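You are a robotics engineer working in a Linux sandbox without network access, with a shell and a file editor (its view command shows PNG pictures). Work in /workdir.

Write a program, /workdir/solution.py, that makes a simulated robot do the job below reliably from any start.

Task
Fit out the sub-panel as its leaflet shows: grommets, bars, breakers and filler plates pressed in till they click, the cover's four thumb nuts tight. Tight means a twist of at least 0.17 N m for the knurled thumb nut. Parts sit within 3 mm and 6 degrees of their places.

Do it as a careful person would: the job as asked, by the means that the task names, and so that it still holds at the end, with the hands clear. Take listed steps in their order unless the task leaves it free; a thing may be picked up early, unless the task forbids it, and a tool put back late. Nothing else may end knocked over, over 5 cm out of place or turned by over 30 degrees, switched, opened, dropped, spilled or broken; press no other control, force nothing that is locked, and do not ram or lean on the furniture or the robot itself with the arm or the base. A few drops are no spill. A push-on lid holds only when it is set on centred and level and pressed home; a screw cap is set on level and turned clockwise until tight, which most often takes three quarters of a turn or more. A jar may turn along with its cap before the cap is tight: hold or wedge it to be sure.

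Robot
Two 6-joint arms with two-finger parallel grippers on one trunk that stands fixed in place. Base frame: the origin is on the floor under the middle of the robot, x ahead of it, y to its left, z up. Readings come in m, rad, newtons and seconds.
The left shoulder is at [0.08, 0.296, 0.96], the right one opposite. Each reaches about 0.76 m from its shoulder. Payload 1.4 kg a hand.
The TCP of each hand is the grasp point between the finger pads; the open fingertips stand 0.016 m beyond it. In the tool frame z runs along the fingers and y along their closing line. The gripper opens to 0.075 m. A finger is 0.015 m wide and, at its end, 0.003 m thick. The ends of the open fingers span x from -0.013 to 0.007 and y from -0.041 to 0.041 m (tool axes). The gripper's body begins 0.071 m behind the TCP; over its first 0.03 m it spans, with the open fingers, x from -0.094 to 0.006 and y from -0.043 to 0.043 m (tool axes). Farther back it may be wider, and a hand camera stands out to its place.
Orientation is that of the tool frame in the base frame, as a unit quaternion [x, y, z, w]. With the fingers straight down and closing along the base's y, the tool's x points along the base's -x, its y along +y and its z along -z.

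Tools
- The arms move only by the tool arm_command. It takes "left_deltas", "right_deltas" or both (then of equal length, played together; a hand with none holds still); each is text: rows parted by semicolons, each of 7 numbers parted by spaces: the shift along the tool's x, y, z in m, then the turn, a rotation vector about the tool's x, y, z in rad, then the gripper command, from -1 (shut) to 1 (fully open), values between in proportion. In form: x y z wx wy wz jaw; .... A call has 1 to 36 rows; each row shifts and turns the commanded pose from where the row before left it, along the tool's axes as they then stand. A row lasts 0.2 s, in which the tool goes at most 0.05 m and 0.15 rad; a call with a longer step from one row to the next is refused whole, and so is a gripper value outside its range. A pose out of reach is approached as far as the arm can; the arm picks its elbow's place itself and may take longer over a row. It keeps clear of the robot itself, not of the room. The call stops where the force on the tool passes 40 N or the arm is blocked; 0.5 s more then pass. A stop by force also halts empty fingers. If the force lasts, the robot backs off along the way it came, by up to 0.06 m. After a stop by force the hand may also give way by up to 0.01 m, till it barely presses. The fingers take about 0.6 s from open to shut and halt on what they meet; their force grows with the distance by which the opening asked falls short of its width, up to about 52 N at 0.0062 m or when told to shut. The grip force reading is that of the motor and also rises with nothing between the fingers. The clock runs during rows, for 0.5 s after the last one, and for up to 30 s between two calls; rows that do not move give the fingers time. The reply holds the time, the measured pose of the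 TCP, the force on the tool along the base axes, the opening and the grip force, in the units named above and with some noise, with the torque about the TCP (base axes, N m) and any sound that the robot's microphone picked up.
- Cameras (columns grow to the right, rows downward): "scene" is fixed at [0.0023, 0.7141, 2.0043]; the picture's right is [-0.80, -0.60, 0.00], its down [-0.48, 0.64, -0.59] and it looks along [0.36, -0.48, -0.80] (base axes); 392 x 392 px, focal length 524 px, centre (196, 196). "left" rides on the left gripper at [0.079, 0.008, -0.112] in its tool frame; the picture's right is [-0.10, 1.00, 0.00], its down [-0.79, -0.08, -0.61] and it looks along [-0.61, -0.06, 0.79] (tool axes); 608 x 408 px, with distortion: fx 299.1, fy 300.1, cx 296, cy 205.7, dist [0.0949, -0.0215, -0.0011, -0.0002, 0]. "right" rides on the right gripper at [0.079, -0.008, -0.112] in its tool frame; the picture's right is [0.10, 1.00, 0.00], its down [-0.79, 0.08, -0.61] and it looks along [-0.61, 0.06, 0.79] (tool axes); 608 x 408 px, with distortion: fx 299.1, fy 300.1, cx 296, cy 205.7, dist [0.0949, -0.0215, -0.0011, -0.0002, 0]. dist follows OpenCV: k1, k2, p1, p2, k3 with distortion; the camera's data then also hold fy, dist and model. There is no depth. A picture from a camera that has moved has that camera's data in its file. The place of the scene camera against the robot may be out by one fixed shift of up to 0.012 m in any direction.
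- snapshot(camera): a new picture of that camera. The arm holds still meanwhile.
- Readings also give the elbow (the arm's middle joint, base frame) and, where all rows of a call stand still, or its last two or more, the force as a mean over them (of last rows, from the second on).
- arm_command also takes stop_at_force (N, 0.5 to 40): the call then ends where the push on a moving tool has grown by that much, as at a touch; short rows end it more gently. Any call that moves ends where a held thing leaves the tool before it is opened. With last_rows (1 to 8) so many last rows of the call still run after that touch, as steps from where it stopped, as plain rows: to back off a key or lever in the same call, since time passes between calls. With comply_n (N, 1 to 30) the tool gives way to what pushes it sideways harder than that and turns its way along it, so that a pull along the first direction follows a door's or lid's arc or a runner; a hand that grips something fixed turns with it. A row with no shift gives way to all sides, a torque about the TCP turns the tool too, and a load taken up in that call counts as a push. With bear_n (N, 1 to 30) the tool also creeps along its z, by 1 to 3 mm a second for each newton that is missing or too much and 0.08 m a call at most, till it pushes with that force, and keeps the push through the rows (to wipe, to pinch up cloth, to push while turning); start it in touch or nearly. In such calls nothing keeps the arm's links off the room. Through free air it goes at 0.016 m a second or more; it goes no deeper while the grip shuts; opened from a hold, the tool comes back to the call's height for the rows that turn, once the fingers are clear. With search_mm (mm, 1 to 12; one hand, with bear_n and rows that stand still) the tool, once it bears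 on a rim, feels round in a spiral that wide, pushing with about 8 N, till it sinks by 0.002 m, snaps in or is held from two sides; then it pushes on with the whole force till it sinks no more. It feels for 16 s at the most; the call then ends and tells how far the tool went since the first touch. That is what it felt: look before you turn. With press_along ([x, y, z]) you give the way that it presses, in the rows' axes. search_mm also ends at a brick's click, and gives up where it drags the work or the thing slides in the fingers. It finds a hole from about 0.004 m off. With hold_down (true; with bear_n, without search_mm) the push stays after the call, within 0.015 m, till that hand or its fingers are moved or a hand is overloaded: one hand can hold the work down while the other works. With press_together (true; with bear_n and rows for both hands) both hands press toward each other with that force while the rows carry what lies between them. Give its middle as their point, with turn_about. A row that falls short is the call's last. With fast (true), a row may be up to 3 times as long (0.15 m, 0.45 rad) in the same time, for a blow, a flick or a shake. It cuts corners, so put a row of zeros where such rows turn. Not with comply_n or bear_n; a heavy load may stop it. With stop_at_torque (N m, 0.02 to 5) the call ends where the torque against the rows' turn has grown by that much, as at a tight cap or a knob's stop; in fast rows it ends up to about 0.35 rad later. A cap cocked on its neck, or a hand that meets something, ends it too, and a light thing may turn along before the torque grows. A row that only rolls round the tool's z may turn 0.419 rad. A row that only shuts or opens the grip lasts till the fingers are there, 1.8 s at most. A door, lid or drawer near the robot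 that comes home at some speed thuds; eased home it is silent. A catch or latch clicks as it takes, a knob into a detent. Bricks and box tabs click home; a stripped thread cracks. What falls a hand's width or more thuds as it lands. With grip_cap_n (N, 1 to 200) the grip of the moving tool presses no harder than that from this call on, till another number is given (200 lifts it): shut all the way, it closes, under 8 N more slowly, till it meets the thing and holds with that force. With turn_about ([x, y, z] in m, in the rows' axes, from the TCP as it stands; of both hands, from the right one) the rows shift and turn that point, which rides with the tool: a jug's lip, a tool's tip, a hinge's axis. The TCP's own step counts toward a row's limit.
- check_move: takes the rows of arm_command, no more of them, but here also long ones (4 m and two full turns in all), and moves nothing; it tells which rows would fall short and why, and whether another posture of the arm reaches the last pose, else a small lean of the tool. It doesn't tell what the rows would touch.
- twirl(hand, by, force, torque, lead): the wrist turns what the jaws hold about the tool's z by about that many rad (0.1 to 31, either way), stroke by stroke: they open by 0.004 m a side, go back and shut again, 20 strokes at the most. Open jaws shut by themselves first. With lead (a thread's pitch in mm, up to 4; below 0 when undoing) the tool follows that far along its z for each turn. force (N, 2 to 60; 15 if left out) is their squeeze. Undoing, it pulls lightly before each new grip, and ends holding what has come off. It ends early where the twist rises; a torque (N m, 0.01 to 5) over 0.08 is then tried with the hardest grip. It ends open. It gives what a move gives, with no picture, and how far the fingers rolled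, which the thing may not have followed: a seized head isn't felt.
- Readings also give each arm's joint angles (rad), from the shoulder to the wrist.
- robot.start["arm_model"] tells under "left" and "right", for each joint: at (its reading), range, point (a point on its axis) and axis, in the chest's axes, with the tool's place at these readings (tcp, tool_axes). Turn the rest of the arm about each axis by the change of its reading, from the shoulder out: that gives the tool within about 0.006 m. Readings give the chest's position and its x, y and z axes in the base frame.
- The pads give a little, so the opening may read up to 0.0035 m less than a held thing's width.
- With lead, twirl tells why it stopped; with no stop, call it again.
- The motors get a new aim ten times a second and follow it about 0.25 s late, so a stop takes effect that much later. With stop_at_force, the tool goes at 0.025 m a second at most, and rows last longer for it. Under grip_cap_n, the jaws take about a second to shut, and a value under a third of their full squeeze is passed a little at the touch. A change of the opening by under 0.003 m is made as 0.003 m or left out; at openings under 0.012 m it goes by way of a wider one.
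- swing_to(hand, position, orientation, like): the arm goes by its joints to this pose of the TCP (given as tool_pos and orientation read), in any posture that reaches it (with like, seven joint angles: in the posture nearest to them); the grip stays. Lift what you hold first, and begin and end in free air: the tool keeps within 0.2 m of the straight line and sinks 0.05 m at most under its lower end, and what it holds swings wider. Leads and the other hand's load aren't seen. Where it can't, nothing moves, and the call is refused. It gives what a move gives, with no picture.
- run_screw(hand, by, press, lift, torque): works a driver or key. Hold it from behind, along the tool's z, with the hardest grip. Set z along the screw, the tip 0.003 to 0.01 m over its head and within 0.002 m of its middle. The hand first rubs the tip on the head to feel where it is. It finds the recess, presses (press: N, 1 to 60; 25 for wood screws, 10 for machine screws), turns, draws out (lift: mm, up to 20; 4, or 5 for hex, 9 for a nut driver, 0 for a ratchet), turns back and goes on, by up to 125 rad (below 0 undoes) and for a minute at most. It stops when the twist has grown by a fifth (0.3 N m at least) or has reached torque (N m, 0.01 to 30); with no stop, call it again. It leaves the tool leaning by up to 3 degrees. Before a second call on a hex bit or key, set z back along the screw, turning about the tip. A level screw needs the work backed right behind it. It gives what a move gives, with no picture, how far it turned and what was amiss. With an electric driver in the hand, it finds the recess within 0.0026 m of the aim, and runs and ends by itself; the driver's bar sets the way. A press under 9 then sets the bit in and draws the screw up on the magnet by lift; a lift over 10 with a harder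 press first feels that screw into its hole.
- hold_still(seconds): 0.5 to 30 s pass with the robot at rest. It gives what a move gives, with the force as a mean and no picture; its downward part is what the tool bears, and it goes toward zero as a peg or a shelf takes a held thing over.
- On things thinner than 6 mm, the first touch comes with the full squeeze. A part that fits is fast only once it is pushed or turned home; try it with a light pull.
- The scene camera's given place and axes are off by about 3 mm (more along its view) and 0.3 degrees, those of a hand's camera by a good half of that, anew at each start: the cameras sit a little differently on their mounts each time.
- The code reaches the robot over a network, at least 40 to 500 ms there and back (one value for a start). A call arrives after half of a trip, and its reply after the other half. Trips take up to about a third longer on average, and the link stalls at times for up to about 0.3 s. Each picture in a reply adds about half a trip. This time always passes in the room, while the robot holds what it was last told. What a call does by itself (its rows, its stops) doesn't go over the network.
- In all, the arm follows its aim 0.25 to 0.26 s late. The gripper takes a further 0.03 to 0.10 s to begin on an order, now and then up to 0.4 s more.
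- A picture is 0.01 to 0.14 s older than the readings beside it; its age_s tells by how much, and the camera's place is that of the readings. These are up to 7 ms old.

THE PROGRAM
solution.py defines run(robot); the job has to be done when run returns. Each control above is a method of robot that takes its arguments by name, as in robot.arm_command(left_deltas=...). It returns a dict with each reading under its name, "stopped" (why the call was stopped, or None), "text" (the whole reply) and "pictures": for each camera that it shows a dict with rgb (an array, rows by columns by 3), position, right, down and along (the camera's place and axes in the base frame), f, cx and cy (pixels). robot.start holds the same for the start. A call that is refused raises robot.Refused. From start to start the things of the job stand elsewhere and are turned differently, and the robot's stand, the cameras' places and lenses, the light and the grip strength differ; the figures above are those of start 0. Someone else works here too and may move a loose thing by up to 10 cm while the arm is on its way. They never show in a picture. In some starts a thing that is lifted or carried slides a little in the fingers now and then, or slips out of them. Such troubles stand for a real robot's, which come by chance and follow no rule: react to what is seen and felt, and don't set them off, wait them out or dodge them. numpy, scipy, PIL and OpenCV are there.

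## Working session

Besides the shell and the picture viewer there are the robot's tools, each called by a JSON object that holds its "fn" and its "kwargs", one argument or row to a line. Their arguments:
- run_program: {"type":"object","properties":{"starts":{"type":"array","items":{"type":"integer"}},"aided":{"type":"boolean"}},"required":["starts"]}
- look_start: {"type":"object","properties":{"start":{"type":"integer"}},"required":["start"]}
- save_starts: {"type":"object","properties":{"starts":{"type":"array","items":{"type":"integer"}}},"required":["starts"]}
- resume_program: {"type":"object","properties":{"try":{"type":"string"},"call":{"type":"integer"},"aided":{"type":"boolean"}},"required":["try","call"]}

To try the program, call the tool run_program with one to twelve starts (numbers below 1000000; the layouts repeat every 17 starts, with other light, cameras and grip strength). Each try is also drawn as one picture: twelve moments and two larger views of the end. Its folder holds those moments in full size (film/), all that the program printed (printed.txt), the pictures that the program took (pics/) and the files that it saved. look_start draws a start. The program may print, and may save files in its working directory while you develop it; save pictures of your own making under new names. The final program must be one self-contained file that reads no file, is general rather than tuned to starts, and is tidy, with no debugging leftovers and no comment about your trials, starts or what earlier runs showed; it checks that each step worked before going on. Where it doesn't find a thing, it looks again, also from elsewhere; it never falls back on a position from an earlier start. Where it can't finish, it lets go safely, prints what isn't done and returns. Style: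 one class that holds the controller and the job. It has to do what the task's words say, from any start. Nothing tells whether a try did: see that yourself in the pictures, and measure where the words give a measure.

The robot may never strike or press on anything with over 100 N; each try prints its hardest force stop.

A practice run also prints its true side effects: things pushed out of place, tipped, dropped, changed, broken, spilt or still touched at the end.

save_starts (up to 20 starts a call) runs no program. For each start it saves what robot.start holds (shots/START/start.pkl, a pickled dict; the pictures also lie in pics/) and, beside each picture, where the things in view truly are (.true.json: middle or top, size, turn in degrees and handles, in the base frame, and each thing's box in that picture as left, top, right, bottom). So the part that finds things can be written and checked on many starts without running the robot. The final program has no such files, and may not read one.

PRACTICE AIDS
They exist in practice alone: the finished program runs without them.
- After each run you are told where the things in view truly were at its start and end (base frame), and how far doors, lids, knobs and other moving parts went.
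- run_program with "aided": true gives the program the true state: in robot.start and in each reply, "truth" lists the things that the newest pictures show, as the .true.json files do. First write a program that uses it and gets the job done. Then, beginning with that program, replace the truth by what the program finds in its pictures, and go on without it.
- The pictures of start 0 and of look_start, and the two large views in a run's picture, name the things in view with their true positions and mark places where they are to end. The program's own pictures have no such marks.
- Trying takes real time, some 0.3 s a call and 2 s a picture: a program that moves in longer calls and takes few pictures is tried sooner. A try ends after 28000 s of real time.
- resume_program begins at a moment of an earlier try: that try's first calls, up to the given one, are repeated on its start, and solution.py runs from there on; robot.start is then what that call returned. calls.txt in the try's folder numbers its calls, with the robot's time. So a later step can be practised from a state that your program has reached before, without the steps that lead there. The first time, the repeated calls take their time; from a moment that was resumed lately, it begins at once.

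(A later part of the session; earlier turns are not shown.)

```bash
cd /workdir; cat src/i_act.py
```

```text
    # ------------------------------------------------------------ looking

    def survey(self, attempt=0):
        """Look over the table with both hands, calibrate the arms on the panel and find the parts."""
        views = []
        for hand in self.hands if not attempt else ():
            self.fit_mount(self.view_of(hand, self.robot.start['pictures'][hand.name]))
        for hand in self.hands:
            if hand.astray:
                self.regain(hand)
            hand.jaw = -1
            self.move(hand, [self.home(hand)])
        for hand in self.hands:
            for heading, reach, height, lean in SURVEY:
                heading = np.radians(heading - 10 * attempt) * hand.side
                at = 0.06 + reach * np.cos(heading), 0.3 * hand.side + reach * np.sin(heading), height
                self.move(hand, [self.joints(hand, aimed(at, heading, np.radians(lean)))])
                views.append(self.snapshot(hand))
            self.move(hand, [self.home(hand)])
        for view in views:
            found = self.spot_panel(view)
            if found:
                self.panel = view.pose @ found.T
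                self.sight_panel(view, found)
        if self.panel is None:
            raise Setback('the panel does not show')
        for doubt in (0.04, 0.015):
            self.calibrate()
            self.sightings = []
            for view in views:
                self.check_panel(self.locate(view), doubt)
        self.calibrate()
        for view in views: keep(self, view, 'survey')  #dbg
        self.bounds = [(BACKDROP, self.panel), (CLUTTER, self.panel)]
        self.search(6, views=views)
        self.bounds.pop()
        for _ in range(2):
            if any(map(self.missing, KINDS.values())):
                self.search(4, views=views)
        self.lay_out()

    def check_panel(self, view, doubt=0.0):
        """Sight the panel where a view shows it, allowing for so much doubt about the way the camera points."""
        back = inv(view.pose)
        problem = view, PANEL, back @ self.panel, [(model, back @ T) for model, T in self.scene()[2:]]
        found = fit(*problem)
        if doubt and found and found.score < 0.5:
            found = seek(*problem, stiffness(0.006, doubt, inv(self.panel) @ view.pose @ frame((0, 0, -0.05))))
        if found and found.score > 0.45 and found.count > 250:
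            self.sight_panel(view, found)
        return found

    def look(self, hand, tag=''):
        """A new picture; where it shows the panel, it adds to the calibration."""
        self.carry()
        view, count = self.snapshot(hand), len(self.sightings)
        found = self.check_panel(view)
        if len(self.sightings) > count:
            off = twist(inv(self.panel) @ view.pose @ found.T)  #dbg
            self.calibrate()
            self.locate(view)
            self.carry()
            log(f'   panel {found.score:.2f} {found.count}', (off * 1000).round(1), (twist(inv(self.panel) @ view.pose @ found.T) * 1000).round(1))  #dbg
        keep(self, view, tag)  #dbg
        return view

    def vantages(self, hand, spot, distances):
        """Clear postures that have a spot in the free half of the picture, and the camera's pose at each."""
        toward = np.arctan2(*(spot - hand.arm.links[0])[[Y, X]])
        heading, lean, roll, ahead = grid(toward + np.radians([-60, -30, 0, 30, 60]), np.radians([-20, 0, 18, 36, 54, 72]),
                                          np.radians([-100, -50, 0, 50, 100]), distances).T
        tools = aimed(spot, heading, lean, roll) @ frame(np.outer(ahead, (0.25, 0, -1)) - (0.045, 0, 0))
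        postures = self.joints(hand, tools)
        high = put(tools, np.vstack([WRIST.corners, PAD]))[..., Z].min(1) > TABLE_Z + 0.1
        postures = postures[high & (slack(hand.arm, postures) > 0.15)]
        postures = postures[self.room_along(hand, postures) > 0.012] if len(postures) else postures
        return postures, self.tool(hand, postures) @ self.camera_mount(hand)

    def in_sight(self, camera, spots, without=None):
        """Which of these spots a camera at this pose would see."""
        back = inv(camera)
        P = put(back, spots)
        rays = P / np.maximum(P[:, 2:], 1e-3)
        framed = (np.abs(rays[:, :2]) < (0.85, 0.58)).all(1) & ((rays[:, Y] < -0.17) | (np.abs(rays[:, X]) > 0.25 + 0.6 * rays[:, Y]))
        framed[framed] = cast([(model, back @ T) for model, T in self.scene(without)[1:]], rays[framed]).depth > P[framed, Z] - 0.003
        return framed

    def search(self, count, near=None, views=None):
        """Look for the parts that are not known, about a spot or all over, wherever the given views show the least."""
        log('SEARCH', count, near, [k.name for k in KINDS.values() if self.missing(k)])  #dbg
        spots = put(self.panel, grid(np.arange(-0.54, 0.55, 0.02), np.arange(-0.24, 0.21, 0.02), [-0.012]))
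        reach = np.min([norm((spots - hand.arm.links[0])[:, :2]) for hand in self.hands], 0)
        spots = spots[(gaps(self.scene()[1:], spots) > 0.008) & (reach < 0.76) & (spots[:, X] > 0.18)]
        need = np.ones(len(spots)) if near is None else np.exp(-(norm((spots - near)[:, :2]) / 0.12) ** 2)
        views = [] if views is None else views

        def shown(camera, spots):
            return self.in_sight(camera, spots) * (0.28 / norm(spots - camera[:3, 3])).clip(0, 0.9) ** 2

        for view in views:
            need *= 1 - shown(view.pose, spots)
        for _ in range(count):
            spot = spots[self.random.choice(len(spots), p=need ** 4 / (need ** 4).sum())]
            some = spots[self.random.choice(len(spots), 150, p=need ** 2 / (need ** 2).sum())]
            options = [(hand, *option) for hand in self.hands if not hand.held
                       for option in zip(*self.vantages(hand, spot, (0.14, 0.22, 0.3)))]
            options = [options[i] for i in self.random.permutation(len(options))[:60]]
            if options:
                hand, posture, _ = max(options, key=lambda option: shown(option[2], some).sum())
                with suppress(NoRoom):
                    self.rest(self.other(hand))
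                    hand.jaw = -1
                    self.travel(hand, posture)
                    views.append(self.look(hand, 'search'))
                    need *= 1 - shown(views[-1].pose, spots)
            need *= 1 - 0.5 * (norm(spots - spot) < 0.04)
        self.find_parts(views)

    def carry(self):
        for hand in self.hands:
            if hand.held:
                hand.held.pose = self.tool(hand) @ inv(hand.grip.tool)

    def held_pose(self, view, hand, tool, shift, turn):
        """Fit the held part to a view, from a grip and with so much sliding and turning between the pads."""
        part, mount = hand.held, self.camera_mount(hand)
        others = hand_shapes(hand.width, inv(mount), PALM) + self.around(view, part.pose, part)
        prior = stiffness((shift, 0.0004, shift), (0.01, turn, 0.01), tool @ frame(PAD))
        return seek(view, part.kind.model, inv(tool @ mount), others, prior)

    def fit_held(self, view, hand):
        """See how a part sits in the fingers. Depth is hard to judge, so it takes strong signs to believe that it has slid."""
        mount, best = self.camera_mount(hand), None
        for spreads in ((0.0005, 0.04) if hand.grip.seen else (0.0015, 0.012), (0.005, 0.02), (0.007, 0.25)):
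            found = self.held_pose(view, hand, hand.grip.tool, *spreads)
            if found:  #dbg
                log(f'   held {found.score:.2f} {found.count}', (twist(inv(hand.grip.tool @ frame(PAD)) @ inv(mount @ found.T) @ frame(PAD)) * 1000).round(1))  #dbg
            if found and found.score > (best.score + 0.1 if best else 0.3):
                best = found
            if best and best.score > 0.5:
                break
        if best:
            hand.grip.tool, hand.grip.seen = inv(mount @ best.T), hand.grip.seen or best.score > 0.4
            self.carry()
        return bool(best)

    def check_ends(self, view, hand):
        """A breaker's ends look much alike from afar: make sure that the held one is the right way round."""
        tools = about(Z, np.array([0, np.pi])) @ hand.grip.tool
        fits = [self.held_pose(view, hand, tool, 0.002, 0.02) for tool in tools]
        log('   ends', [round((found.good - 0.35).sum()) for found in fits if found])  #dbg
        if all(fits) and (fits[1].good - 0.35).sum() > (fits[0].good - 0.35).sum() + 5:
            hand.grip.tool, hand.grip.seen = tools[1], False
            self.carry()
            raise Setback('the breaker is held end for end')

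    # ------------------------------------------------------------ taking, handing over and standing a part

    def take(self, hand, part, grip):
        """Bring the fingers round a part and shut them; if they miss it, they open and withdraw."""
        pad = grip.tool @ frame(PAD)
        if self.reach(hand, part.pose @ grip.tool):
            off = twist(inv(part.pose @ pad) @ self.tool(hand) @ frame(PAD)) * (1, 0, 1, 0, 1, 0)
            self.set_jaw(hand, 0, grip_cap_n=200)
            log(f'   closed {hand.width * 1000:.1f} of {grip.width * 1000:.1f}', self.reading[hand.name + '_grip_force'])  #dbg
            if -0.0045 < hand.width - grip.width < 0.002:
                hand.held, hand.grip = part, NS(**{**vars(grip), 'tool': pad @ untwist(off) @ frame(-PAD), 'seen': False})
                return True
            self.set_jaw(hand, grip.width + 0.012)
        self.withdraw(hand)
        return False

    def check_hold(self, hand):
        if hand.held and hand.width < hand.grip.width - 0.006:
            self.forget(hand.held)
            hand.held, self.lost = None, self.tool(hand)[:3, 3]
            raise Setback('the part has left the fingers')

    def let_go(self, hand, spare):
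        self.carry()
        hand.held = None
        self.set_jaw(hand, hand.grip.width + spare)

    def pick(self, plan):
        """Check a part by eye and take it, unless it turns out to lie otherwise than was planned for."""
        hand, part, grip = plan.hand, plan.part, plan.grip
        part.pose, hand.jaw = plan.pose, min(1, 2 * (grip.width + 0.01) / FULL_OPENING - 1)
        self.rest(self.other(hand))
        tools = part.pose @ grip.tool @ frame(np.outer((0.06, 0.04, 0.02, 0), -UP))
        postures = self.joints(hand, lifted(tools, (TABLE_Z + 0.105 - tools[:, Z, 3]).clip(0.02 * np.arange(4), 0.1)))
        self.travel(hand, postures[np.minimum(slack(hand.arm, postures) / 10, self.room_along(hand, postures)).clip(-1, 0.012).argmax()])
        view, spot = self.look(hand, 'pick'), put(part.pose, part.kind.middle)
        if not self.review(view, part):
            return self.search(2, spot, [view])
        if self.identify(view, part) or self.ease(hand, part.pose[None], subset(grip, None), self.obstacles(part)) < 0.5 * plan.ease:
            return
        if not self.take(hand, part, grip):
            self.forget(part)
            self.lost = spot
            raise Setback('the fingers missed the part')
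        self.withdraw(hand)
        self.fit_held(self.look(hand, 'held'), hand)

    def hand_over(self, hand, step):
        taker, part, grip = self.other(hand), hand.held, step.grip
        self.rest(taker)
        self.travel(hand, self.joints(hand, step.pose @ hand.grip.tool))
        self.carry()
        self.set_jaw(taker, grip.width + 0.012)
        self.travel(taker, self.joints(taker, self.way_out(taker, part.pose @ grip.tool)[1]))
        view = self.look(taker, 'offer')
        others = hand_shapes(hand.width, inv(view.pose) @ self.tool(hand), PALM)
        found = seek(view, part.kind.model, inv(view.pose) @ part.pose, others, stiffness(0.003, 0.025, frame(part.kind.middle)))
        if found: log(f'   offered {found.score:.2f} {found.count}', (twist(inv(part.pose) @ view.pose @ found.T) * 1000).round(1))  #dbg
        if found and found.score > 0.3:
            part.pose = view.pose @ found.T
        if not self.take(taker, part, grip):
            raise Setback('the other hand missed the part')
        self.let_go(hand, 0.012)
        self.withdraw(hand)
        self.rest(hand)
        self.fit_held(self.look(taker, 'taken'), taker)

    def stand(self, hand, step):
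        T = step.pose @ hand.grip.tool
        self.rest(self.other(hand))
        self.travel(hand, self.raised(hand, T, 0.05))
        self.slide(hand, lifted(T, 0.005))
        self.settle(hand, lifted(T, 0.005), 0.002)
        self.slide(hand, lifted(T, -0.003), 0.004, free=False)
        part = hand.held
        self.let_go(hand, 0.01)
        part.pose = frame((put(part.pose, part.kind.middle) - put(step.pose, part.kind.middle)) * (1, 1, 0)) @ step.pose
        self.withdraw(hand)
        self.recheck(self.look(hand, 'stood'), part)

    def put_down(self, hand, shapes=()):
        """Lay the held part on a free place that is clear of these shapes: in a way it can rest, else as it is held."""
        part, kind = hand.held, hand.held.kind
        held = [frame(turn=twist(aimed((0, 0, 0), 0, lean) @ inv(hand.grip.tool))[3:]) @ frame(-kind.middle) for lean in (0, 0.5)]
        for rests in (kind.rests, [NS(pose=lifted(T, -put(T, kind.skin)[:, Z].min())) for T in held]):
            poses = np.concatenate([np.zeros((0, 4, 4))] + [poses for rest in rests for poses in self.stages(part, rest)])
            poses = poses[gaps(shapes, put(poses, kind.skin), 0.04).min(1) > 0.03]
            score = self.ease(hand, poses, subset(hand.grip, None), self.obstacles(part))
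            if score.any():
                return self.stand(hand, NS(pose=poses[score.argmax()]))
        raise Setback('there is no place to lay the part')

    def holder(self):
        return next((hand for hand in self.hands if hand.held), None)

    def choose(self, task):
        """The best way to pick up a part for a task, with as few changes of grip as will do; None if there is none."""
        parts, plan = [part for part in self.loose() if part.kind is task.kind], NS(value=0)
        for every, depth, enough in ((False, 0, 0.3), (False, 1, 0.1), (False, 2, 0.02), (True, 1, 0.02), (True, 2, 0)):
            plan = max([plan] + [self.best_pick(part, task, depth, every) for part in parts], key=lambda plan: plan.value)
            if plan.value > enough:
                break
        if plan.value: log(f'pick {task.kind.name} {plan.hand.name} depth {depth} value {plan.value:.2f} then {plan.step.how}', put(plan.pose, task.kind.middle).round(3))  #dbg
        return plan if plan.value else None

    def set_aside(self, part, shapes):
        """Lay a part somewhere clear of these shapes; False if no hand can take it."""
        plan = self.best_pick(part, None, 0, False)
        if plan.value:
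            log('ASIDE', part.kind.name, plan.hand.name, put(part.pose, part.kind.middle).round(3))  #dbg
            self.pick(plan)
        if self.holder():
            self.put_down(self.holder(), shapes)
        return plan.value > 0

    def make_room(self, task):
        """Move a part that keeps the hands from one that a task needs; False if there is no such part."""
        known, self.parts = self.parts, [part for part in self.parts if part.fitted or part.kind is task.kind]
        plan = self.choose(task)
        self.parts = known
        if plan is None:
            return False
        T = plan.pose @ plan.grip.tool
        others = [part for part in self.loose() if part is not plan.part]
        rooms = [hand_room([(part.kind.model, part.pose)], T[None], plan.grip.width + 0.01)[0] for part in others]
        return any(self.set_aside(others[i], hand_shapes(plan.grip.width, T)) for i in np.argsort(rooms) if rooms[i] < 0.006)

    def bring(self, task):
        """Get a part for a task into a hand, held so that it can be seated; gives the hand and the seat."""
        for tries in range(10):
            hand = self.holder()
            if hand is None:
                plan = self.choose(task)
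                if plan:
                    self.pick(plan)
                elif not self.make_room(task):
                    raise NoWay(f'no {task.kind.name} within reach')
                continue
            memo = {}
            for depth in range(3):
                (value,), (step,) = self.prospects(hand, hand.held, subset(hand.grip, None), task, depth, memo)
                if value > 0.1 * 0.4 ** depth * 0.6 ** tries:
                    break
            log(f'{step.how} {hand.name} depth {depth} value {value:.2f}')  #dbg
            if not value:
                self.put_down(hand)
            elif step.how == 'seat':
                return hand, inv(self.panel) @ step.pose
            else:
                self.hand_over(hand, step) if step.how == 'hand over' else self.stand(hand, step)
        raise Setback('the part was not brought to its seat')
```

```bash
cd /workdir; cat src/j_seat.py src/k_run.py; cat tools/dry.py tools/full.py tools/par
```

```text
    # ------------------------------------------------------------ seating a part

    def seen_pose(self, view, thing, pose, at, spread):
        """Where a view shows a fixed thing (None: the panel), judged at one place on it."""
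        back = inv(view.pose)
        others = [(model, back @ T) for model, T in self.scene(thing)[1 if thing else 2:]]
        found = fit(view, thing.kind.model if thing else PANEL, back @ pose, others, stiffness(spread, 0.004, at), (5, 3, 2, 1.5))
        if found: log(f'   local {found.score:.2f} {found.count}', (twist(inv(pose @ at) @ view.pose @ found.T @ at) * 1000).round(1))  #dbg
        return view.pose @ found.T if found and found.score > 0.45 and found.count > 80 else pose

    def sight_seat(self, hand, seat):
        """Look at the held part and at its seat (given on the panel); gives the tool's pose that would seat it."""
        view = self.look(hand, 'hover')
        if not self.fit_held(view, hand):
            raise Setback('the part does not show in the fingers')
        if hand.held.kind.name.endswith('breaker'):
            self.check_ends(view, hand)
        panel = self.seen_pose(view, None, self.panel, seat, 0.001)
        for cover in self.parts if hand.held.kind.name == 'filler plate' else ():
            if cover.kind.name == 'cover':
                at = inv(cover.pose) @ self.panel @ seat
                shift = put(inv(panel) @ self.seen_pose(view, cover, cover.pose, at, 0.0015), at[:3, 3]) - seat[:3, 3]
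                seat = frame(shift * (0.3, 1, 0)) @ seat
        return panel @ seat @ hand.grip.tool

    def hover(self, hand, seat):
        """Bring the held part as near over its seat as it can go untouched; gives the tool's pose that would seat it."""
        part, heights, sides = hand.held, np.arange(0.11, 0.011, -0.002), np.outer((0, 0.003, -0.003), self.panel[:3, X])
        poses = lifted(frame(sides)[:, None] @ self.panel @ seat, heights)
        room = gaps(self.scene(part)[1:], put(poses, part.kind.skin)).min(-1)
        clear = np.cumprod(room > 0.004, 1).sum(1)
        side = np.argmax(clear + (3, 0, 0))
        high, low = heights[clear[0] - 1] + 0.003, heights[clear[side] - 1]
        self.rest(self.other(hand))
        self.travel(hand, self.raised(hand, lifted(self.panel @ seat @ hand.grip.tool, high), 0.02))
        for step in range(2):
            T = self.sight_seat(hand, seat)
            for height in (high, low)[:1 + step * bool(side)]:
                goal = lifted(frame(sides[side]) @ T, height)
                self.slide(hand, goal)
                self.settle(hand, goal, 0.001, self.foot(hand))
        return T

    @staticmethod
    def foot(hand):
        return inv(hand.grip.tool)[:3, 3]

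    def lower(self, hand, T):
        """Let the held part down over its place till a light push sinks it no more; gives its height."""
        point = self.foot(hand)
        lowest, stalls = self.miss(hand, T, point)[Z], 0
        trace = []  #dbg
        while stalls < 3 and lowest > -0.006:
            if stalls < 2:
                self.correct(hand, lifted(T, self.miss(hand, T, point)[Z] - 0.003 - 0.001 * stalls), point, 0, False)
            else:
                self.press(hand, T, np.outer((1, 2, 2), -UP), point)
            height = self.miss(hand, T, point)[Z]
            lowest, stalls = (height, 0) if height < lowest - 0.001 else (lowest, stalls + 1)
            trace.append(' '.join(map(str, (self.panel[:3, :3].T @ self.miss(hand, T, point) * 1000).round(1))) + ' |')  #dbg
        log('   down', len(trace), *trace[-2:])  #dbg
        return self.miss(hand, T, point)[Z]

    def wiggle(self, hand, T, sway):
        """Rub the held part round over its seat under a light load, so that it drops in where it is caught on a rim."""
        angle, size = np.arange(34) * 0.55, np.r_[np.linspace(0.25, 1, 30), 0.75, 0.5, 0.25, 0] * sway
        self.press(hand, T, np.c_[size * np.cos(angle), size * np.sin(angle), np.full(34, -2.0)], self.foot(hand))
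        log('   wiggled', (self.panel[:3, :3].T @ self.miss(hand, T, self.foot(hand)) * 1000).round(1))  #dbg
        return self.miss(hand, T, self.foot(hand))[Z]

    def enter(self, hand, seat, depth, sway):
        """Feel the held part into its seat; yields the tool's pose each time that it sinks to within a depth of it."""
        T, deflections = self.hover(hand, seat), 0
        for count, nudge in enumerate(NUDGES):
            if count:
                self.slide(hand, lifted(self.tool(hand), 0.008))
                T = self.sight_seat(hand, seat)
            aim = frame(self.panel[:3, :2] @ nudge) @ T
            self.settle(hand, lifted(aim, self.miss(hand, T, self.foot(hand))[Z]), 0.001, self.foot(hand), 5, 0.003)
            height = self.lower(hand, aim)
            for _ in range(3):
                if sway and height > -0.0005:
                    before, height = height, self.wiggle(hand, aim, sway)
                    if height < depth or height > before - 0.0015:
                        break
                    height = self.lower(hand, aim)
            miss = self.miss(hand, T, self.foot(hand))
            if height < depth and norm(miss[:2]) < 0.005:
                yield frame(miss * (1, 1, 0)) @ T
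            deflections += norm((miss - self.panel[:3, :2] @ nudge)[:2]) > 0.0045
            if deflections > 2:
                break

    def leave(self, hand, pose, spare):
        part = hand.held
        self.let_go(hand, spare)
        part.pose, part.fitted = pose, True
        self.withdraw(hand)
        return part

    def push_home(self, hand, seat):
        """Press the held part into its seat, ever harder till it clicks."""
        self.clicked, ramp = False, np.r_[np.linspace(0.1, 1, 10), 1, 1, 1, np.linspace(0.85, 0, 7)]
        depth = {'grommet': 0.006, 'filler plate': 0.003}.get(hand.held.kind.name, 0.004)
        for hardest, T in zip((25, 30, 36), self.enter(hand, seat, depth, SWAY)):
            for force in np.linspace(14, hardest, 3):
                try:
                    self.press(hand, T, np.outer(force * ramp, -UP), self.foot(hand))
                except Setback:
                    self.check_hold(hand)
                    self.regain(hand)
                log(f'   thrust {force:.0f}', (self.panel[:3, :3].T @ self.miss(hand, T, self.foot(hand)) * 1000).round(1), np.degrees(twist(inv(self.panel @ seat) @ self.tool(hand) @ inv(hand.grip.tool))[3:]).round(1), self.clicked)  #dbg
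                if self.clicked:
                    self.leave(hand, self.panel @ seat, 0.005)
                    return True
        return False

    def lay_cover(self, hand, seat):
        for _ in self.enter(hand, seat, 0.004, SWAY):
            cover = self.leave(hand, self.panel @ seat, 0.012)
            self.recheck(self.look(hand, 'laid'), cover)
            return True
        return False

    def start_nut(self, hand, seat):
        for _ in self.enter(hand, seat, 0.011, 0):
            self.leave(hand, self.panel @ seat, 0.012).turns = 0
            return True
        return False

    # ------------------------------------------------------------ winding a nut down

    def best_arc(self, nut):
        """The hand, and its poses in steps of 3 degrees clockwise, that turn a nut the farthest in one stroke."""
        grips, best = grips_of(nut.kind.name), NS(value=0)
        tools = lifted((nut.pose @ about(Z, np.radians(np.arange(0, -720, -3))))[:, None] @ grips.tool, 0.001)
        for hand in self.hands:
            postures = self.joints(hand, tools[:120])
            free = (slack(hand.arm, postures) > 0.08) & (tools[0, :, Z, Z] < -0.4)
            free[free] = np.minimum(hand_room(self.obstacles(nut), tools[:120][free], 0.038),
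                                    self.limb_room(hand, postures[free], self.obstacles(nut))) > 0.0015
            for bend, worth in ((0.8, 1), (0, 0.5)):
                run = np.zeros(len(grips.tool), int)
                for i, row in enumerate(np.tile(free & (postures[..., 2] > bend), (2, 1))):
                    run = np.minimum((run + 1) * row, 80)
                    value = run * worth * grips.worth * tools[0, :, Z, Z] ** 2
                    k = value.argmax()
                    if value[k] > best.value:
                        best = NS(value=value[k], hand=hand, tools=tools[i + 1 - run[k]:i + 1, k], grip=subset(grips, k))
        if best.value < 1:
            raise Setback('no hand can turn the nut')
        return best

    def grip_nut(self, hand, T, point, squeeze):
        self.settle(hand, T, 0.0012, point, tries=5)
        self.set_jaw(hand, 0, grip_cap_n=squeeze)
        log(f'   nut gripped {hand.width * 1000:.1f}')  #dbg
        if abs(hand.width - 0.023) > 0.003:
            raise Setback('the nut is not between the fingers')

    def twist_on(self, hand):
        """The twist on a nut, as both the wrist's lag and the reading show it."""
        lag = (hand.aim - hand.q - hand.bias - STICTION)[5] * SPRINGS[5] / -self.tool(hand)[Z, Z]
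        if lag > 0.15: log(f'   twist {lag:.2f}/{hand.moment[Z]:.2f}')  #dbg
        return min(lag, hand.moment[Z])

    def turn(self, hand, pieces, **options):
        """Turn the gripped nut along an arc, piece by piece; True as soon as it takes the full twist."""
        for piece in pieces:
            self.move(hand, self.joints(hand, piece), free=False, **options)
            if self.twist_on(hand) > TIGHT:
                return True
        return False

    def wind(self, nut):
        """Turn a nut down its stud stroke by stroke, till it takes the full twist."""
        arc = self.best_arc(nut)
        hand, point, limit, snug, tight = arc.hand, inv(arc.grip.tool)[:3, 3], max(9, nut.turns + 3), False, False
        log(f'   arc {hand.name} {len(arc.tools) * 3} lean {np.degrees(np.arccos(-arc.tools[0, Z, Z])):.0f}')  #dbg
        self.rest(self.other(hand))
        hand.jaw = 2 * 0.038 / FULL_OPENING - 1
        self.travel(hand, self.raised(hand, arc.tools[0], 0.04))
        at = inv(self.panel) @ nut.pose
        tools = frame(put(self.seen_pose(self.look(hand, 'nut'), None, self.panel, at, 0.001), at[:3, 3]) - nut.pose[:3, 3]) @ arc.tools
        self.settle(hand, lifted(tools[0], 0.02), 0.002, point)
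        self.slide(hand, tools[0])
        while nut.turns < limit:
            self.grip_nut(hand, tools[0], point, 35 if nut.turns < 5 and not snug else 200)
            if snug:
                tight, snug = self.turn(hand, tools[1:12, None]), False
            else:
                late = nut.turns + len(tools) / 120 > 5.3
                try:
                    pieces = np.array_split(tools[1:], late * len(tools) // 20 + 1)
                    snug = self.turn(hand, pieces, stop_at_torque=0.25 if late else 0.35) or nut.turns > 7
                except Setback:
                    snug = True
                log(f'   stroke {nut.turns:.1f}', hand.moment, ((hand.aim - hand.q) * 1000).round(), (self.miss(hand, tools[0], point) * 1000).round(1))  #dbg
            done = norm(twist(inv(tools) @ self.tool(hand))[:, 3:]).argmin()
            nut.turns += (done + 1) / 120
            self.set_jaw(hand, 0.038, grip_cap_n=200)
            if hand.astray:
                self.regain(hand)
            if tight:
                break
            self.move(hand, self.joints(hand, tools[done::-1]))
        self.withdraw(hand)
        log(f'   wound {nut.turns:.1f}', tight)  #dbg
        return tight

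    # ------------------------------------------------------------ the job

    def recover(self):
        """After a setback: get the hands free and under control, and look for what was lost."""
        for hand in self.hands:
            if hand.astray:
                self.regain(hand, 0.01)
            with suppress(Setback):
                self.check_hold(hand)
        if all(hand.held for hand in self.hands):
            self.let_go(self.hands[0], 0.012)
            self.withdraw(self.hands[0])
        if self.lost is not None:
            spot, self.lost = self.lost, None
            self.search(3, spot)

    def step(self, task):
        """One try at a step of the leaflet; True if it is done."""
        nut = next((part for part in self.parts if part.fitted and norm((part.pose - self.panel @ task.seat)[:3, 3]) < 0.005), None)
        if task.kind.name == 'thumb nut' and nut:
            return self.wind(nut)
        hand, seat = self.bring(task)
        checkpoint(self, 'brought')  #dbg
        if {'thumb nut': self.start_nut, 'cover': self.lay_cover}.get(task.kind.name, self.push_home)(hand, seat):
            return task.kind.name != 'thumb nut' or self.step(task)
        self.failures.append(self.panel @ seat @ hand.grip.tool)
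        return False

    def do(self, task):
        """Try a step of the leaflet in ever more different ways; True if it is done."""
        trouble, self.failures = None, []
        for self.mishaps in range(7):
            try:
                if self.mishaps:
                    self.recover()
                if isinstance(trouble, NoWay):
                    if self.mishaps > 1:
                        family = next(family for family in FAMILIES if task.kind in family)
                        self.parts = [part for part in self.parts if part.fitted or self.mishaps < 4 and part.kind not in family]
                    self.search(8 if self.mishaps == 1 else 12)
                if self.holder() and self.mishaps in (2, 5):
                    self.put_down(self.holder())
                trouble = None
                if self.step(task):
                    return True
                log('FAILED', task.place)  #dbg
            except (Setback, self.robot.Refused) as setback:
                log('SETBACK', task.place, setback)  #dbg
                trouble = setback
        return False

    def prepare(self):
        """Survey the table, from other places if that fails; False if the panel is not found."""
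        for attempt in range(3):
            with suppress(Setback, self.robot.Refused):
                self.survey(attempt)
                return True
        return False

    def clear_away(self):
        """Lay down what is still held and take the hands out of the way."""
        for hand in self.hands * 3:
            with suppress(Setback, self.robot.Refused):
                self.lost = None
                self.recover()
                if hand.held:
                    self.put_down(hand)
                self.rest(hand)

    def work(self):
        """Follow the leaflet as far as it goes; gives the steps that are not done."""
        undone = list(LEAFLET)
        if self.prepare():
            while undone and self.do(undone[0]):
                undone.pop(0)
            self.clear_away()
        return undone


def run(robot):
    undone = Job(robot).work()
    print('Not done: ' + ', '.join(f'{task.kind.name} ({task.place})' for task in undone) if undone else 'The panel is fitted out.')
from dev import *
import resource
import dev; vars(dev)['seek']=lambda *a,**k:NS(score=0,count=0,T=np.eye(4))
class Dry(Job):
    def note(s,t): s.trace.append(t)
    def send(s,hand,aims,**o):
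        aims=np.array(aims); sl=slack(hand.arm,aims)
        hand.aim=aims[-1].copy(); hand.q=hand.aim.copy()
        if not hand.held: hand.width=(hand.jaw+1)/2*FULL_OPENING
        s.carry()
    def move(s,hand,postures,step=0.04,free=True,**o):
        k=np.vstack([hand.q,postures]); path=np.vstack([np.linspace(a,b,2+int(np.abs(b-a).max()/0.05)) for a,b in zip(k,k[1:])])
        who=[f.f_code.co_name for f in (sys._getframe(i) for i in range(1,5))]
        if who[0]=='travel':
            r=s.room_along(hand,path).min()
            if r<0.002: s.note('[%s room %.0f]'%(who[1],r*1000))
        sl=slack(hand.arm,path).min()
        if sl<-0.02: s.note('[%s/%s slack %.2f]'%(who[1],who[2],sl))
        s.send(hand,[k[-1]])
    def settle(s,hand,T,*a,**k): hand.q=s.joints(hand,T); hand.aim=hand.q.copy(); s.carry(); return 0
    def look(s,hand,tag=''): s.carry(); return NS(pose=s.tool(hand)@s.camera_mount(hand))
    def review(s,*a): return True
    def identify(s,*a): return False
    def recheck(s,*a): return 1
    def seen_pose(s,view,thing,pose,*a): return pose
    def search(s,*a,**k): pass
    def fit_held(s,view,hand): return True
    def check_ends(s,*a): pass
    def take(s,hand,part,grip):
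        s.reach(hand,part.pose@grip.tool)
        hand.held,hand.grip=part,NS(**vars(grip),seen=False); hand.width=grip.width; hand.jaw=-1; r=s.random.normal(size=3)
        hand.grip.tool=grip.tool@frame(PAD)@frame((r[0]*0.001,0,r[1]*0.001),(0,r[2]*0.02,0))@frame(-PAD); s.carry(); return True
    def pick(s,plan): s.note('%s%02d'%(plan.hand.name[0],plan.value*99)); Job.pick(s,plan)
    def hand_over(s,hand,step): s.note('h'); Job.hand_over(s,hand,step)
    def stand(s,hand,step): s.note('s'); Job.stand(s,hand,step)
    def put_down(s,*a): s.note('P'); Job.put_down(s,*a)
    def push_home(s,hand,seat):
        T=s.hover(hand,seat); s.slide(hand,T); s.leave(hand,s.panel@seat,0.005); return True
    lay_cover=push_home
    def start_nut(s,hand,seat): return s.push_home(hand,seat)
    def wind(s,nut):
        a=s.best_arc(nut); s.note('a%d/%.0f'%(len(a.tools)*3,np.degrees(np.arccos(-a.tools[0,Z,Z])))); s.rest(s.other(a.hand)); a.hand.jaw=0
        s.travel(a.hand,s.joints(a.hand,lifted(a.tools[0],0.04))); return True
def loaded(s,cls=Dry):
    J=cls(NS(start=records(sorted(glob.glob(f'/workdir/runs/03[47]_start{s}'))[-1].split('/')[-1],'files')[0][2],Refused=KeyError)); J.panel,E,P=pickle.load(open(f'/workdir/data/lay_{s}.pkl','rb'))
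    for h,e in zip(J.hands,E): h.errors=e; h.q=J.home(h); h.aim=h.q.copy()
    J.parts=[NS(kind=KINDS[n],pose=T,fitted=False) for n,T in P]; J.bounds=[(BACKDROP,J.panel)]; J.lay_out(); J.trace=[]
    return J
def dry(s,tasks=range(19)):
    J=loaded(s); line=[]; t=time.process_time()
    for i,tk in enumerate(LEAFLET):
        J.trace=[]; c=[p for p in J.loose() if p.kind is tk.kind]
        if not c: J.parts.append(NS(kind=tk.kind,pose=J.panel@tk.seat,fitted=True)); line.append('%d:--'%i); continue
        try:
            if i not in tasks: raise StopIteration
            J.step(tk)
        except (Setback,StopIteration) as e:
            c=[J.holder().held] if J.holder() else c
            if i in tasks: J.note('FAIL(%s %s)'%(str(e)[:12],[put(p.pose,p.kind.middle).round(2)[:2].tolist() for p in c]))
            c[0].pose,c[0].fitted=J.panel@tk.seat,True
            for h in J.hands: h.held=None; h.q=J.home(h); h.aim=h.q.copy()
        if i in tasks: line.append('%d:%s'%(i,''.join(J.trace)))
    print(s,'%.0fs %dMB'%(time.process_time()-t,resource.getrusage(0).ru_maxrss//1000),*line,flush=True)
if __name__=='__main__':
    for s in eval(sys.argv[1]): dry(s,eval(sys.argv[2]) if len(sys.argv)>2 else range(19))
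import traceback
def trial(*a):
    try: trial_(*a)
    except Exception: log('CRASH',traceback.format_exc()); print('crash')
    import resource; log('mem',resource.getrusage(0).ru_maxrss//1000,'cpu',_time.process_time())
def trial_(robot,tasks,J=None):
    if J is None: J=Job(Recorder(robot)); J.survey()
    bad=[]
    for i in tasks:
        tk=LEAFLET[i]
        checkpoint(J,'task %d'%i)
        t=_time.process_time(); ok=J.do(tk); log('RESULT',i,tk.kind.name,tk.place,ok,'tries',J.mishaps+1,'cpu %.0f'%(_time.process_time()-t))
        if not ok:
            bad.append(i)
            if len(bad)>1 or i==12: break
            try:
                J.recover()
                if J.holder(): J.put_down(J.holder())
            except Setback: break
    J.clear_away()
    checkpoint(J,'end'); print('undone',bad)

def run(robot): trial(robot,range(19))
#!/bin/bash
# par script listA listB [args]
export OMP_NUM_THREADS=1 OPENBLAS_NUM_THREADS=1; cd /workdir/tools
timeout 560 python3 -u $1 "$2" $4 $5 > /tmp/a.txt 2>&1 & timeout 560 python3 -u $1 "$3" $4 $5 > /tmp/b.txt 2>&1; wait; cat /tmp/a.txt /tmp/b.txt
```

```bash
cd /workdir; cat src/c_models.py src/d_parts.py
```

```text
# ---------------------------------------------------------------- the things of the job

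TABLE_Z = 0.74
PANEL_HEIGHT = 21.8
PITCH, SLOT_Y, SLOT_Z = 26.2, 17.9, 10.1
HOLES = [(-75, 81), (0, 81), (75, 81)]
SEAT_X, SEAT_Y = 65, -64.1
STUDS = [(-147.2, -87.3), (147.2, 87.3), (147.2, -87.3), (-147.2, 87.3)]
RIM = 61.6


def ridge(axis, at, width, span, **options):
    """A rib or rail of the slots, at a place along an axis."""
    pts = [(at + s * half, t, z) for s in (-1, 1) for t in span for half, z in ((width / 2, SLOT_Z), (width / 2, 14.5), (0.9, 15.9))]
    return solid('black', np.array(pts)[:, [axis, 1 - axis, Z]], step=6, **options)


def panel_shape():
    """x runs to the right, y to the back, z up from the panel's floor."""
    solids = [box('steel', 330, 210, (-3.2, 0), step=8), box('board', 360, 236, (-PANEL_HEIGHT, -3.2), step=8),
              box('black', 271.2, (-22.4, 58.4), (0, SLOT_Z), step=5)]
    for s, paint in ((-1, 'white'), (1, 'green')):
        solids += [box('steel', (s * 162.4, s * 165), 210, (0, RIM), step=6), box('steel', 330, (s * 102.4, s * 105), (0, RIM), step=6),
                   ridge(Y, SLOT_Y + s * 36.6, 6.2, (-133, 133)),
                   box(paint, (s * SEAT_X - 50, s * SEAT_X + 50), (SEAT_Y - 12.9, SEAT_Y + 12.9), (0, 7.6), top=0.9, step=4)]
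    for x, y in STUDS:
        solids += [box('steel', np.sign(x) * np.array([132, 165]), np.sign(y) * np.array([72, 105]), (RIM - 2.4, RIM), step=3),
                   rod('metal', (x, y), 5, (RIM, RIM + 18.2), sides=12)]
    solids += [rod('hole', at, 21.6, (0, 0.1), sides=24) for at in HOLES]
    solids += [ridge(X, k * PITCH, 5.4, (SLOT_Y - 36, SLOT_Y + 36), edges=abs(k) == 5) for k in range(-5, 6)]
    for x in np.arange(-4.5, 5) * PITCH:
        solids.append(box('copper', (x - 6.2, x + 6.2), (24.7, 47.2), (SLOT_Z, SLOT_Z + 0.1), step=3))
    return shape(solids)


def finger_solids(side):
    """One finger in the tool's frame, with its pad on y = 0; rows are x, z and its inner and outer y."""
    pieces = [[(-5.7, 15, 0, 2.2), (6.6, 15, 0, 2.2), (7.9, -14, 0, 6.6), (-27, -14, 0, 6.6)],
              [(7.9, -14, 0, 6.6), (-27, -14, 0, 6.6), (8, -55, 2.9, 23.5), (-50, -55, 0, 23.5), (-46, -35, 0, 14)],
              [(8.5, -55, 2, 24), (-98, -46, 0, 24), (-60, -42, 0, 21), (9, -68, 2, 24), (-98, -68, 0, 24)],
              [(-5.7, 15, 0, 2.2), (-27, -14, 0, 6.6), (-32.6, -14, 0, 7.5), (-46, -35, 0, 14), (-52, -35, 0, 14)]]
    return [solid('hand', [(x, side * y, z) for x, z, *ys in rows for y in ys], step=2, edges=i < 2)
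            for i, rows in enumerate(pieces)]


PANEL = panel_shape()
FINGERS = {side: shape(finger_solids(side)) for side in (-1, 1)}
PALM = shape([box('hand', (-94, 9), 92, (-101, -57), edges=False), rod('hand', (-44, 0), 58, (-165, -101), edges=False)])
TABLE = shape([box('wood', 2000, 2000, (-20, 0), edges=False)])
TRUNK = shape([box('hand', (-200, 163), 816, (0, 893)), *(rod('hand', (60, y), 146, (0, 1020), sides=8) for y in (-300, 300))])
BACKDROP = shape([box('board', 1200, (205, 500), (-20, 300), edges=False)])
CLUTTER = shape([box('board', 1200, (-250, 205), (-20, 60), edges=False)])
PANEL_DOTS = speckles(PANEL, 1600)
PANEL_DOTS = PANEL_DOTS[(PANEL_DOTS[:, 5] > 0.5) | (PANEL_DOTS[:, 4] < -0.5)]

# The hand as an obstacle and as points to keep clear; the farther from the fingertips, the more room a point needs.
CAMERA = put(about(Y, -0.657), grid((-14, 14), (-23, 23), (-14, 14))) + (88, 0, -124)
WRIST = shape(PALM.solids + [box('hand', (-80, -8), 80, (-200, -150)), solid('hand', CAMERA), box('hand', (-20, 85), 30, (-146, -120))])
BULK = shape([box('hand', (-112, 24), 130, (-245, -50), edges=False)])
LIMBS = {1: shape([box('hand', 84, 84, (-42, 300), edges=False)]),
         2: shape([box('hand', (-92, 36), 76, (-36, 70), edges=False), box('hand', (-92, -24), 72, (70, 275), edges=False)]),
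         3: shape([box('hand', 70, 76, (-35, 75), edges=False)])}
LIMB_POINTS = {2: np.array([(-0.058, 0, z) for z in (0.02, 0.08, 0.14, 0.2, 0.26)]), 3: np.array([(0, 0, 0), (0, 0, 0.04)])}
PAD = np.array([0, 0, 0.010])
FINGER_POINTS = np.vstack([shell(FINGERS[1].solids[::3], 0.004), shell(FINGERS[1].solids[1:3], 0.012)])
HAND_POINTS = np.vstack([FINGER_POINTS, FINGER_POINTS * (1, -1, 1), shell(WRIST.solids, 0.022), CAMERA / 1000])
HAND_SPREAD = np.outer(np.repeat([0.5, -0.5, 0], [len(FINGER_POINTS)] * 2 + [len(HAND_POINTS) - 2 * len(FINGER_POINTS)]), (0, 1, 0))
FINGER_TIPS, TIPS_SPREAD = (a[HAND_POINTS[:, Z] > -0.015] for a in (HAND_POINTS, HAND_SPREAD))
PAD_POINTS = np.array([(x, 0, z) for z in np.arange(15, -15, -1.5) for x in np.arange(6.6, -5.8 + (z - 15) * 0.73, -1.5)]) / 1000
BULK_POINTS = np.array([(-0.044, 0, z) for z in (-0.11, -0.165, -0.2)])
HAND_DOUBT = 0.035 * np.maximum(norm(HAND_POINTS - PAD) - 0.015, 0)


def hand_shapes(width, T=np.eye(4), body=WRIST):
    gap = (width if width > 0.001 else -0.0015) / 2
    return [(FINGERS[side], T @ frame((0, side * gap, 0))) for side in (-1, 1)] + [(body, T)]


def hand_room(things, tools, widths):
    """The room between a list of (shape, pose) and the hand, at each of its poses and openings."""
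    widths, room = np.broadcast_to(widths, len(tools)), np.zeros(len(tools))
    for some in np.array_split(np.arange(len(tools)), len(tools) // 120 + 1):
        pts = put(tools[some], HAND_POINTS + np.multiply.outer(widths[some], HAND_SPREAD))
        room[some] = (gaps(things, pts, 0.028) - HAND_DOUBT).min(-1)
    return room


def breaker_shape(paint, poles):
    more = PITCH * (poles - 1)
    toggle = [(x * (9.2 + more / 2 - a), y * (5.2 - b) - 2.5, z) for x, y in grid((-1, 1), (-1, 1))
              for a, b, z in ((0, 0.9, 65), (0.9, 0, 65), (0, 0.9, 74.1), (0.9, 0, 74.1), (0.9, 0.9, 75))]
    solids = [box('black', 24.5 + more, 74, (8.5, 50)), box('black', 24.5 + more, 45.8, (50, 65)),
              solid(paint, toggle, step=2), box(paint, 24 + more, (8.5, 21.3), (65, 65.1), step=2)]
    for x in (np.arange(poles) - (poles - 1) / 2) * PITCH:
        solids += [box('black', (x - 9.95, x + 9.95), 67.2, (0, 8.5), foot=2),
                   rod('brass', (x, -30.7), 8.7, (50, 51.3), sides=12),
                   box('metal', (x - 5.75, x + 5.75), (-37.2, -37), (29.6, 42.3))]
    return shape(solids)


def bar_shape(paint):
    solids = [box(paint, 90, 16, (0, 10), step=2), box('metal', 85.6, 11, (10, 21.7), step=2)]
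    for x in (np.arange(8) - 3.5) * 10.5:
        solids += [rod('black', (x, 15.8), 4.8, (-5.6, 5.6), Y, 8), rod('metal', (x, 0), 6, (21.7, 22), sides=8, edges=False)]
    return shape(solids)


def grommet_shape():
    return shape([rod('white', (0, 0), (17.8, 20.7), (0, 1.6), sides=24), rod('white', (0, 0), 20.7, (1.6, 9), sides=24),
                  rod('white', (0, 0), 27, (9, 21), sides=32), rod('black', (0, 0), 13.2, (21, 21.1))])


def nut_shape():
    return shape([rod('metal', (0, 0), 14.2, (0, 5)), rod('metal', (0, 0), 24, (5, 15), sides=32),
                  rod('black', (0, 0), 5.8, (15, 15.1))])


def filler_shape():
    return shape([box('black', 24.4, 47.8, (0, 7.5), foot=1.7, step=2), box('black', 25, 54, (7.5, 9), step=2),
                  box('black', 11.2, 28.8, (9, 19), top=0.8, step=2)])


def cover_shape():
    sheet, print_ = (0, 1.5), (1.5, 1.6)
    solids = [box('steel', x, y, sheet, step=5) for x, y in ((330, (-105, -7.1)), (330, (42.5, 105)),
                                                             ((-165, -132.1), (-7.1, 42.5)), ((132.1, 165), (-7.1, 42.5)))]
    solids += [box('black', 68.3, (-36.7, -22.5), (1.5, 22), top=1.8), box('yellow', 149.5, (66.8, 82), print_, step=4),
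               box('white', 201.2, (-90.3, -53.9), print_, step=4)]
    return shape(solids + [rod('wood', at, 8.2, print_, sides=12) for at in STUDS])


def lit(dots, pose):
    """The dots that can show when a part rests thus; the shaded sides of light things tell little."""
    up = dots[:, 3:6] @ pose[Z, :3]
    weight = np.where((up > 0.5) | ~np.isin(dots[:, 6], [PAINT['white'], PAINT['metal']]), 1, 0.3)
    return np.c_[dots[:, :7], dots[:, 7] * weight][up > -0.5]


def kind(name, model, count, turns, ways):
    """turns: how many yaws look alike (0: all); ways: the turns that bring it from upright to each way it can rest."""
    corners = np.vstack([s.pts for s in model.solids])
    middle = (model.low + model.high) / 2
    radius = norm((corners - middle)[:, :2]).max()
    dots, few = speckles(model, 60 + 5000 * radius), speckles(model, 1600 * radius)
    poses = [frame(turn=turn) @ frame(-middle) for turn in ways]
    rests = [NS(pose=lifted(T, -put(T, corners)[:, Z].min()), dots=lit(dots, T), few=lit(few, T),
                key=lit(dots[np.isin(dots[:, 6], COLOURS)][::4], T)) for T in poses]
    return NS(name=name, model=model, count=count, turns=turns, rests=rests, middle=middle, radius=radius, few=few,
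              skin=shell(model.solids, radius / 7), step=max(0.007, radius / 10))


UPRIGHT, QUARTER = (0, 0, 0), np.pi / 2
ON_SIDES = [UPRIGHT, (0, QUARTER, 0), (0, -QUARTER, 0)]
KINDS = {k.name: k for k in (
    kind('cover', cover_shape(), 1, 1, [UPRIGHT]),
    kind('30 A breaker', breaker_shape('green', 2), 1, 1, ON_SIDES),
    kind('20 A breaker', breaker_shape('red', 1), 3, 1, ON_SIDES),
    kind('15 A breaker', breaker_shape('blue', 1), 3, 1, ON_SIDES),
    kind('neutral bar', bar_shape('white'), 1, 2, [UPRIGHT, (QUARTER, 0, 0), (-QUARTER, 0, 0)]),
    kind('ground bar', bar_shape('green'), 1, 2, [UPRIGHT, (QUARTER, 0, 0), (-QUARTER, 0, 0)]),
    kind('filler plate', filler_shape(), 2, 2, [UPRIGHT]),
    kind('grommet', grommet_shape(), 3, 0, [UPRIGHT]),
    kind('thumb nut', nut_shape(), 4, 0, [UPRIGHT]))}
FAMILIES = [[kind for name, kind in KINDS.items() if name.endswith(ends)]
            for ends in ('cover', 'breaker', ('bar', 'plate'), ('grommet', 'nut'))]


def sites_of(name):
    """Boxes whose faces the pads can take, each with its closing axis. A part is seated only by the first."""
    if name.endswith('breaker'):
        more = PITCH * name.startswith('30')
        toggle = 18.4 + more, (-7.7, 2.7), (65, 75)
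        return [(X, *toggle), (Y, *toggle), (Y, 24.5 + more, 45.8, (50, 65)), (X, 24.5 + more, 74, (8.5, 50)),
                *((Z, 19.9 + more, span, (0, top)) for span, top in (((23, 33), 50), ((-33, -23), 50), ((6, 22), 65), ((-22, -9), 65)))]
    if name.endswith('bar'):
        return [(Y, span, 11, (10, 21.7)) for span in (14, (20, 40))] + [(Z, span, 11, (0, 22)) for span in (16, (22, 42))]
    return {'cover': [(Y, span, (-36.7, -22.5), (1.5, 22)) for span in (18, (14, 33), (-33, -14))],
            'filler plate': [(X, 11.2, 14, (9, 19))],
            'grommet': [(Y, 4, 27, (9, 21))], 'thumb nut': [(Y, 4, 24, (5, 15))]}[name]


@lru_cache
def grips_of(name, every=False):
    """For each site and each way to come at it, the tool's pose on the part that holds best, or every one that holds."""
    kind, rows = KINDS[name], []
    part = [(kind.model, np.eye(4))]
    for i, (axis, *spans) in enumerate(sites_of(name)):
        site = box('hand', *spans, edges=False)
        middle, half = (site.low + site.high) / 2, (site.high - site.low) / 2
        width, plane = 2 * half[axis], np.arange(3) != axis
        shifts = grid(*[np.linspace(-1, 1, 9) * (half[k] + 0.003) if k != axis else [0] for k in range(3)])
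        closing = {X: about(Z, QUARTER), Y: np.eye(4), Z: about(X, QUARTER)}[axis]
        for angle, flip in grid(np.radians(np.arange(0, 360, 6 if i in (0, 1, 2) else 12)), (0, np.pi) if kind.turns == 1 or i else (0,)):
            tools = frame(middle + shifts) @ closing @ about(Y, angle) @ about(Z, flip) @ frame(-PAD)
            pads, way = put(tools, PAD_POINTS) - middle, tools[0, :3, Z]
            touch = (np.abs(pads) < half + 3e-4)[..., plane].all(-1)
            hold = np.sqrt(np.minimum(touch.sum(1) / (60 if kind.turns else 10), 1)) - 12 * norm(shifts)
            low, high = (kind.model.low, kind.model.high) if i else (site.low, site.high)
            beyond = (pads + middle > high - 0.0015) & (way > 0.4) | (pads + middle < low + 0.0015) & (way < -0.4)
            hold[beyond[..., plane if i else [Z]].any((1, 2))] = 0
            able = np.flatnonzero(hold > 0.3)
            room = gaps(part, put(tools[able], FINGER_TIPS + (width + 0.008) * TIPS_SPREAD)).min(-1)
            hold = np.minimum(hold[able] + 0.15, 1) * np.interp(room, (0.0013, 0.0035), (0.7, 1), left=0) + 0.01 * hold[able]
            for k in np.flatnonzero(hold > 0.3)[::2] if every else np.argsort(-hold)[:int(hold.any())]:
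                if hold[k] > 0.1 and gaps(part, put(tools[able[k]], HAND_POINTS + (width + 0.01) * HAND_SPREAD)).min() > 0.0013:
                    rows.append((tools[able[k]], width, hold[k], i == 0 and way[Z] < -0.45, 100 * i + 10 * flip + angle))
    return NS(**dict(zip(('tool', 'width', 'worth', 'seats', 'way'), map(np.array, zip(*rows)))))


def subset(grips, which):
    return NS(**{key: np.asarray(value)[which] for key, value in vars(grips).items()})


def spins(kind):
    """The turns that leave a part looking the same."""
    return about(Z, np.linspace(0, 2 * np.pi, kind.turns or 36, endpoint=False))


def task(name, place, *at):
    return NS(kind=KINDS[name], place=place, seat=frame(np.array(at) / 1000))


def slot(number):
    return (number - 5.5) * PITCH, SLOT_Y


LEAFLET = [*(task('grommet', f'hole {i + 1}', *at, -8.7) for i, at in enumerate(HOLES)),
           task('neutral bar', 'the white seat', -SEAT_X, SEAT_Y, 2.5), task('ground bar', 'the green seat', SEAT_X, SEAT_Y, 2.5),
           task('30 A breaker', 'slots 1 and 2', *slot(1.5), SLOT_Z),
           *(task('20 A breaker', f'slot {n}', *slot(n), SLOT_Z) for n in (3, 5, 6)),
           *(task('15 A breaker', f'slot {n}', *slot(n), SLOT_Z) for n in (4, 7, 8)),
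           task('cover', 'the studs', 0, 0, RIM),
           *(task('thumb nut', f'stud {i + 1}', *at, RIM + 1.5) for i, at in enumerate(STUDS)),
           *(task('filler plate', f'slot {n}', *slot(n), RIM - 6) for n in (9, 10))]


def overlap(a, b):
    """Whether two parts would take up the same room."""
    near = norm(a.pose[:3, 3] - b.pose[:3, 3]) < 2 * (a.kind.radius + b.kind.radius)
    return near and any((gaps([(other.kind.model, other.pose)], put(one.pose, one.kind.few[:, :3])) < 0.001).mean() > 0.2
                        for one, other in ((a, b), (b, a)))
```

```bash
cd /workdir/tools; ./par dry.py "[17,18,19,20]" "[21,22,23,24]"
```

```text
17 40s 154MB 0:r65 1:r73 2:FAIL(no grommet w [[0.71, 0.04]]) 3:l34h 4:l30 5:l55 6:l31 7:l25h 8:l13h 9:r31 10:l12h 11:l02sl16h 12:r38sr77 13:l98a231/6 14:r85a99/42 15:r85a240/6 16:l75a66/48 17:r33sr45 18:l35sr70
18 37s 219MB 0:r58 1:r64 2:r69 3:l34h 4:l34h 5:l20sl52 6:l14h 7:l21h 8:l36Psl99Psl03hh 9:r15h 10:l15h 11:l02sl16h 12:r85 13:l96a207/12 14:r85a84/42 15:r99a240/0 16:l75a42/48 17:r45 18:l35sr70
19 17s 219MB 0:r78 1:r78 2:r72 3:l37h 4:l22h 5:l32h 6:l32 7:l37h 8:l19h 9:r40 10:l22h 11:l20sr40 12:r60 13:l99a237/0 14:r96a171/18 15:r99a240/0 16:-- 17:l27sr53 18:l44sr87
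20 22s 219MB 0:r78 1:r78 2:r78 3:l46h 4:l46h 5:r27sr69 6:l22h 7:l37h 8:r06sr31 9:l22h 10:l15h 11:l10sl22h 12:r74 13:r99a240/6 14:r93a150/18 15:r99a240/0 16:-- 17:r53 18:r59
21 51s 154MB 0:l78 1:r75 2:l29 3:l15h 4:l41h 5:l27h 6:l36 7:l55 8:l31 9:l13sl35 10:l09hh 11:l08hh 12:r93 13:l99a240/6 14:r89a105/36 15:r99a240/6 16:l78a102/42 17:l24 18:l35sr70
22 19s 154MB 0:r78 1:r75 2:r73 3:l16h 4:l28[travel/pick slack -0.03][travel/reach slack -0.03]h 5:l34h 6:l17h 7:l10h 8:l04sl20h 9:l17h 10:l17h 11:l17h 12:r96 13:l98a231/6 14:r93a114/30 15:r95a240/0 16:r28a87/48 17:r45 18:l39sr77
23 32s 154MB 0:l78 1:l31 2:l20sr78 3:l46h 4:l46h 5:l34h 6:l40 7:l27h 8:l15h 9:l40 10:l13hh 11:FAIL(no 15 A brea [[0.25, 0.02]]) 12:r38sFAIL(there is no  [[0.38, -0.35]]) 13:l99a240/0 14:r91a231/6 15:r86a240/0 16:l39a228/12 17:l35 18:l41sr87
24 18s 154MB 0:l78 1:r78 2:r78 3:l97 4:l33h 5:l27h 6:l16h 7:l05h 8:-- 9:l19sr39 10:l19h 11:l16h 12:r96 13:l99a240/0 14:r93a123/30 15:r96a240/6 16:l85a96/36 17:l24sr51 18:l26sr77
```

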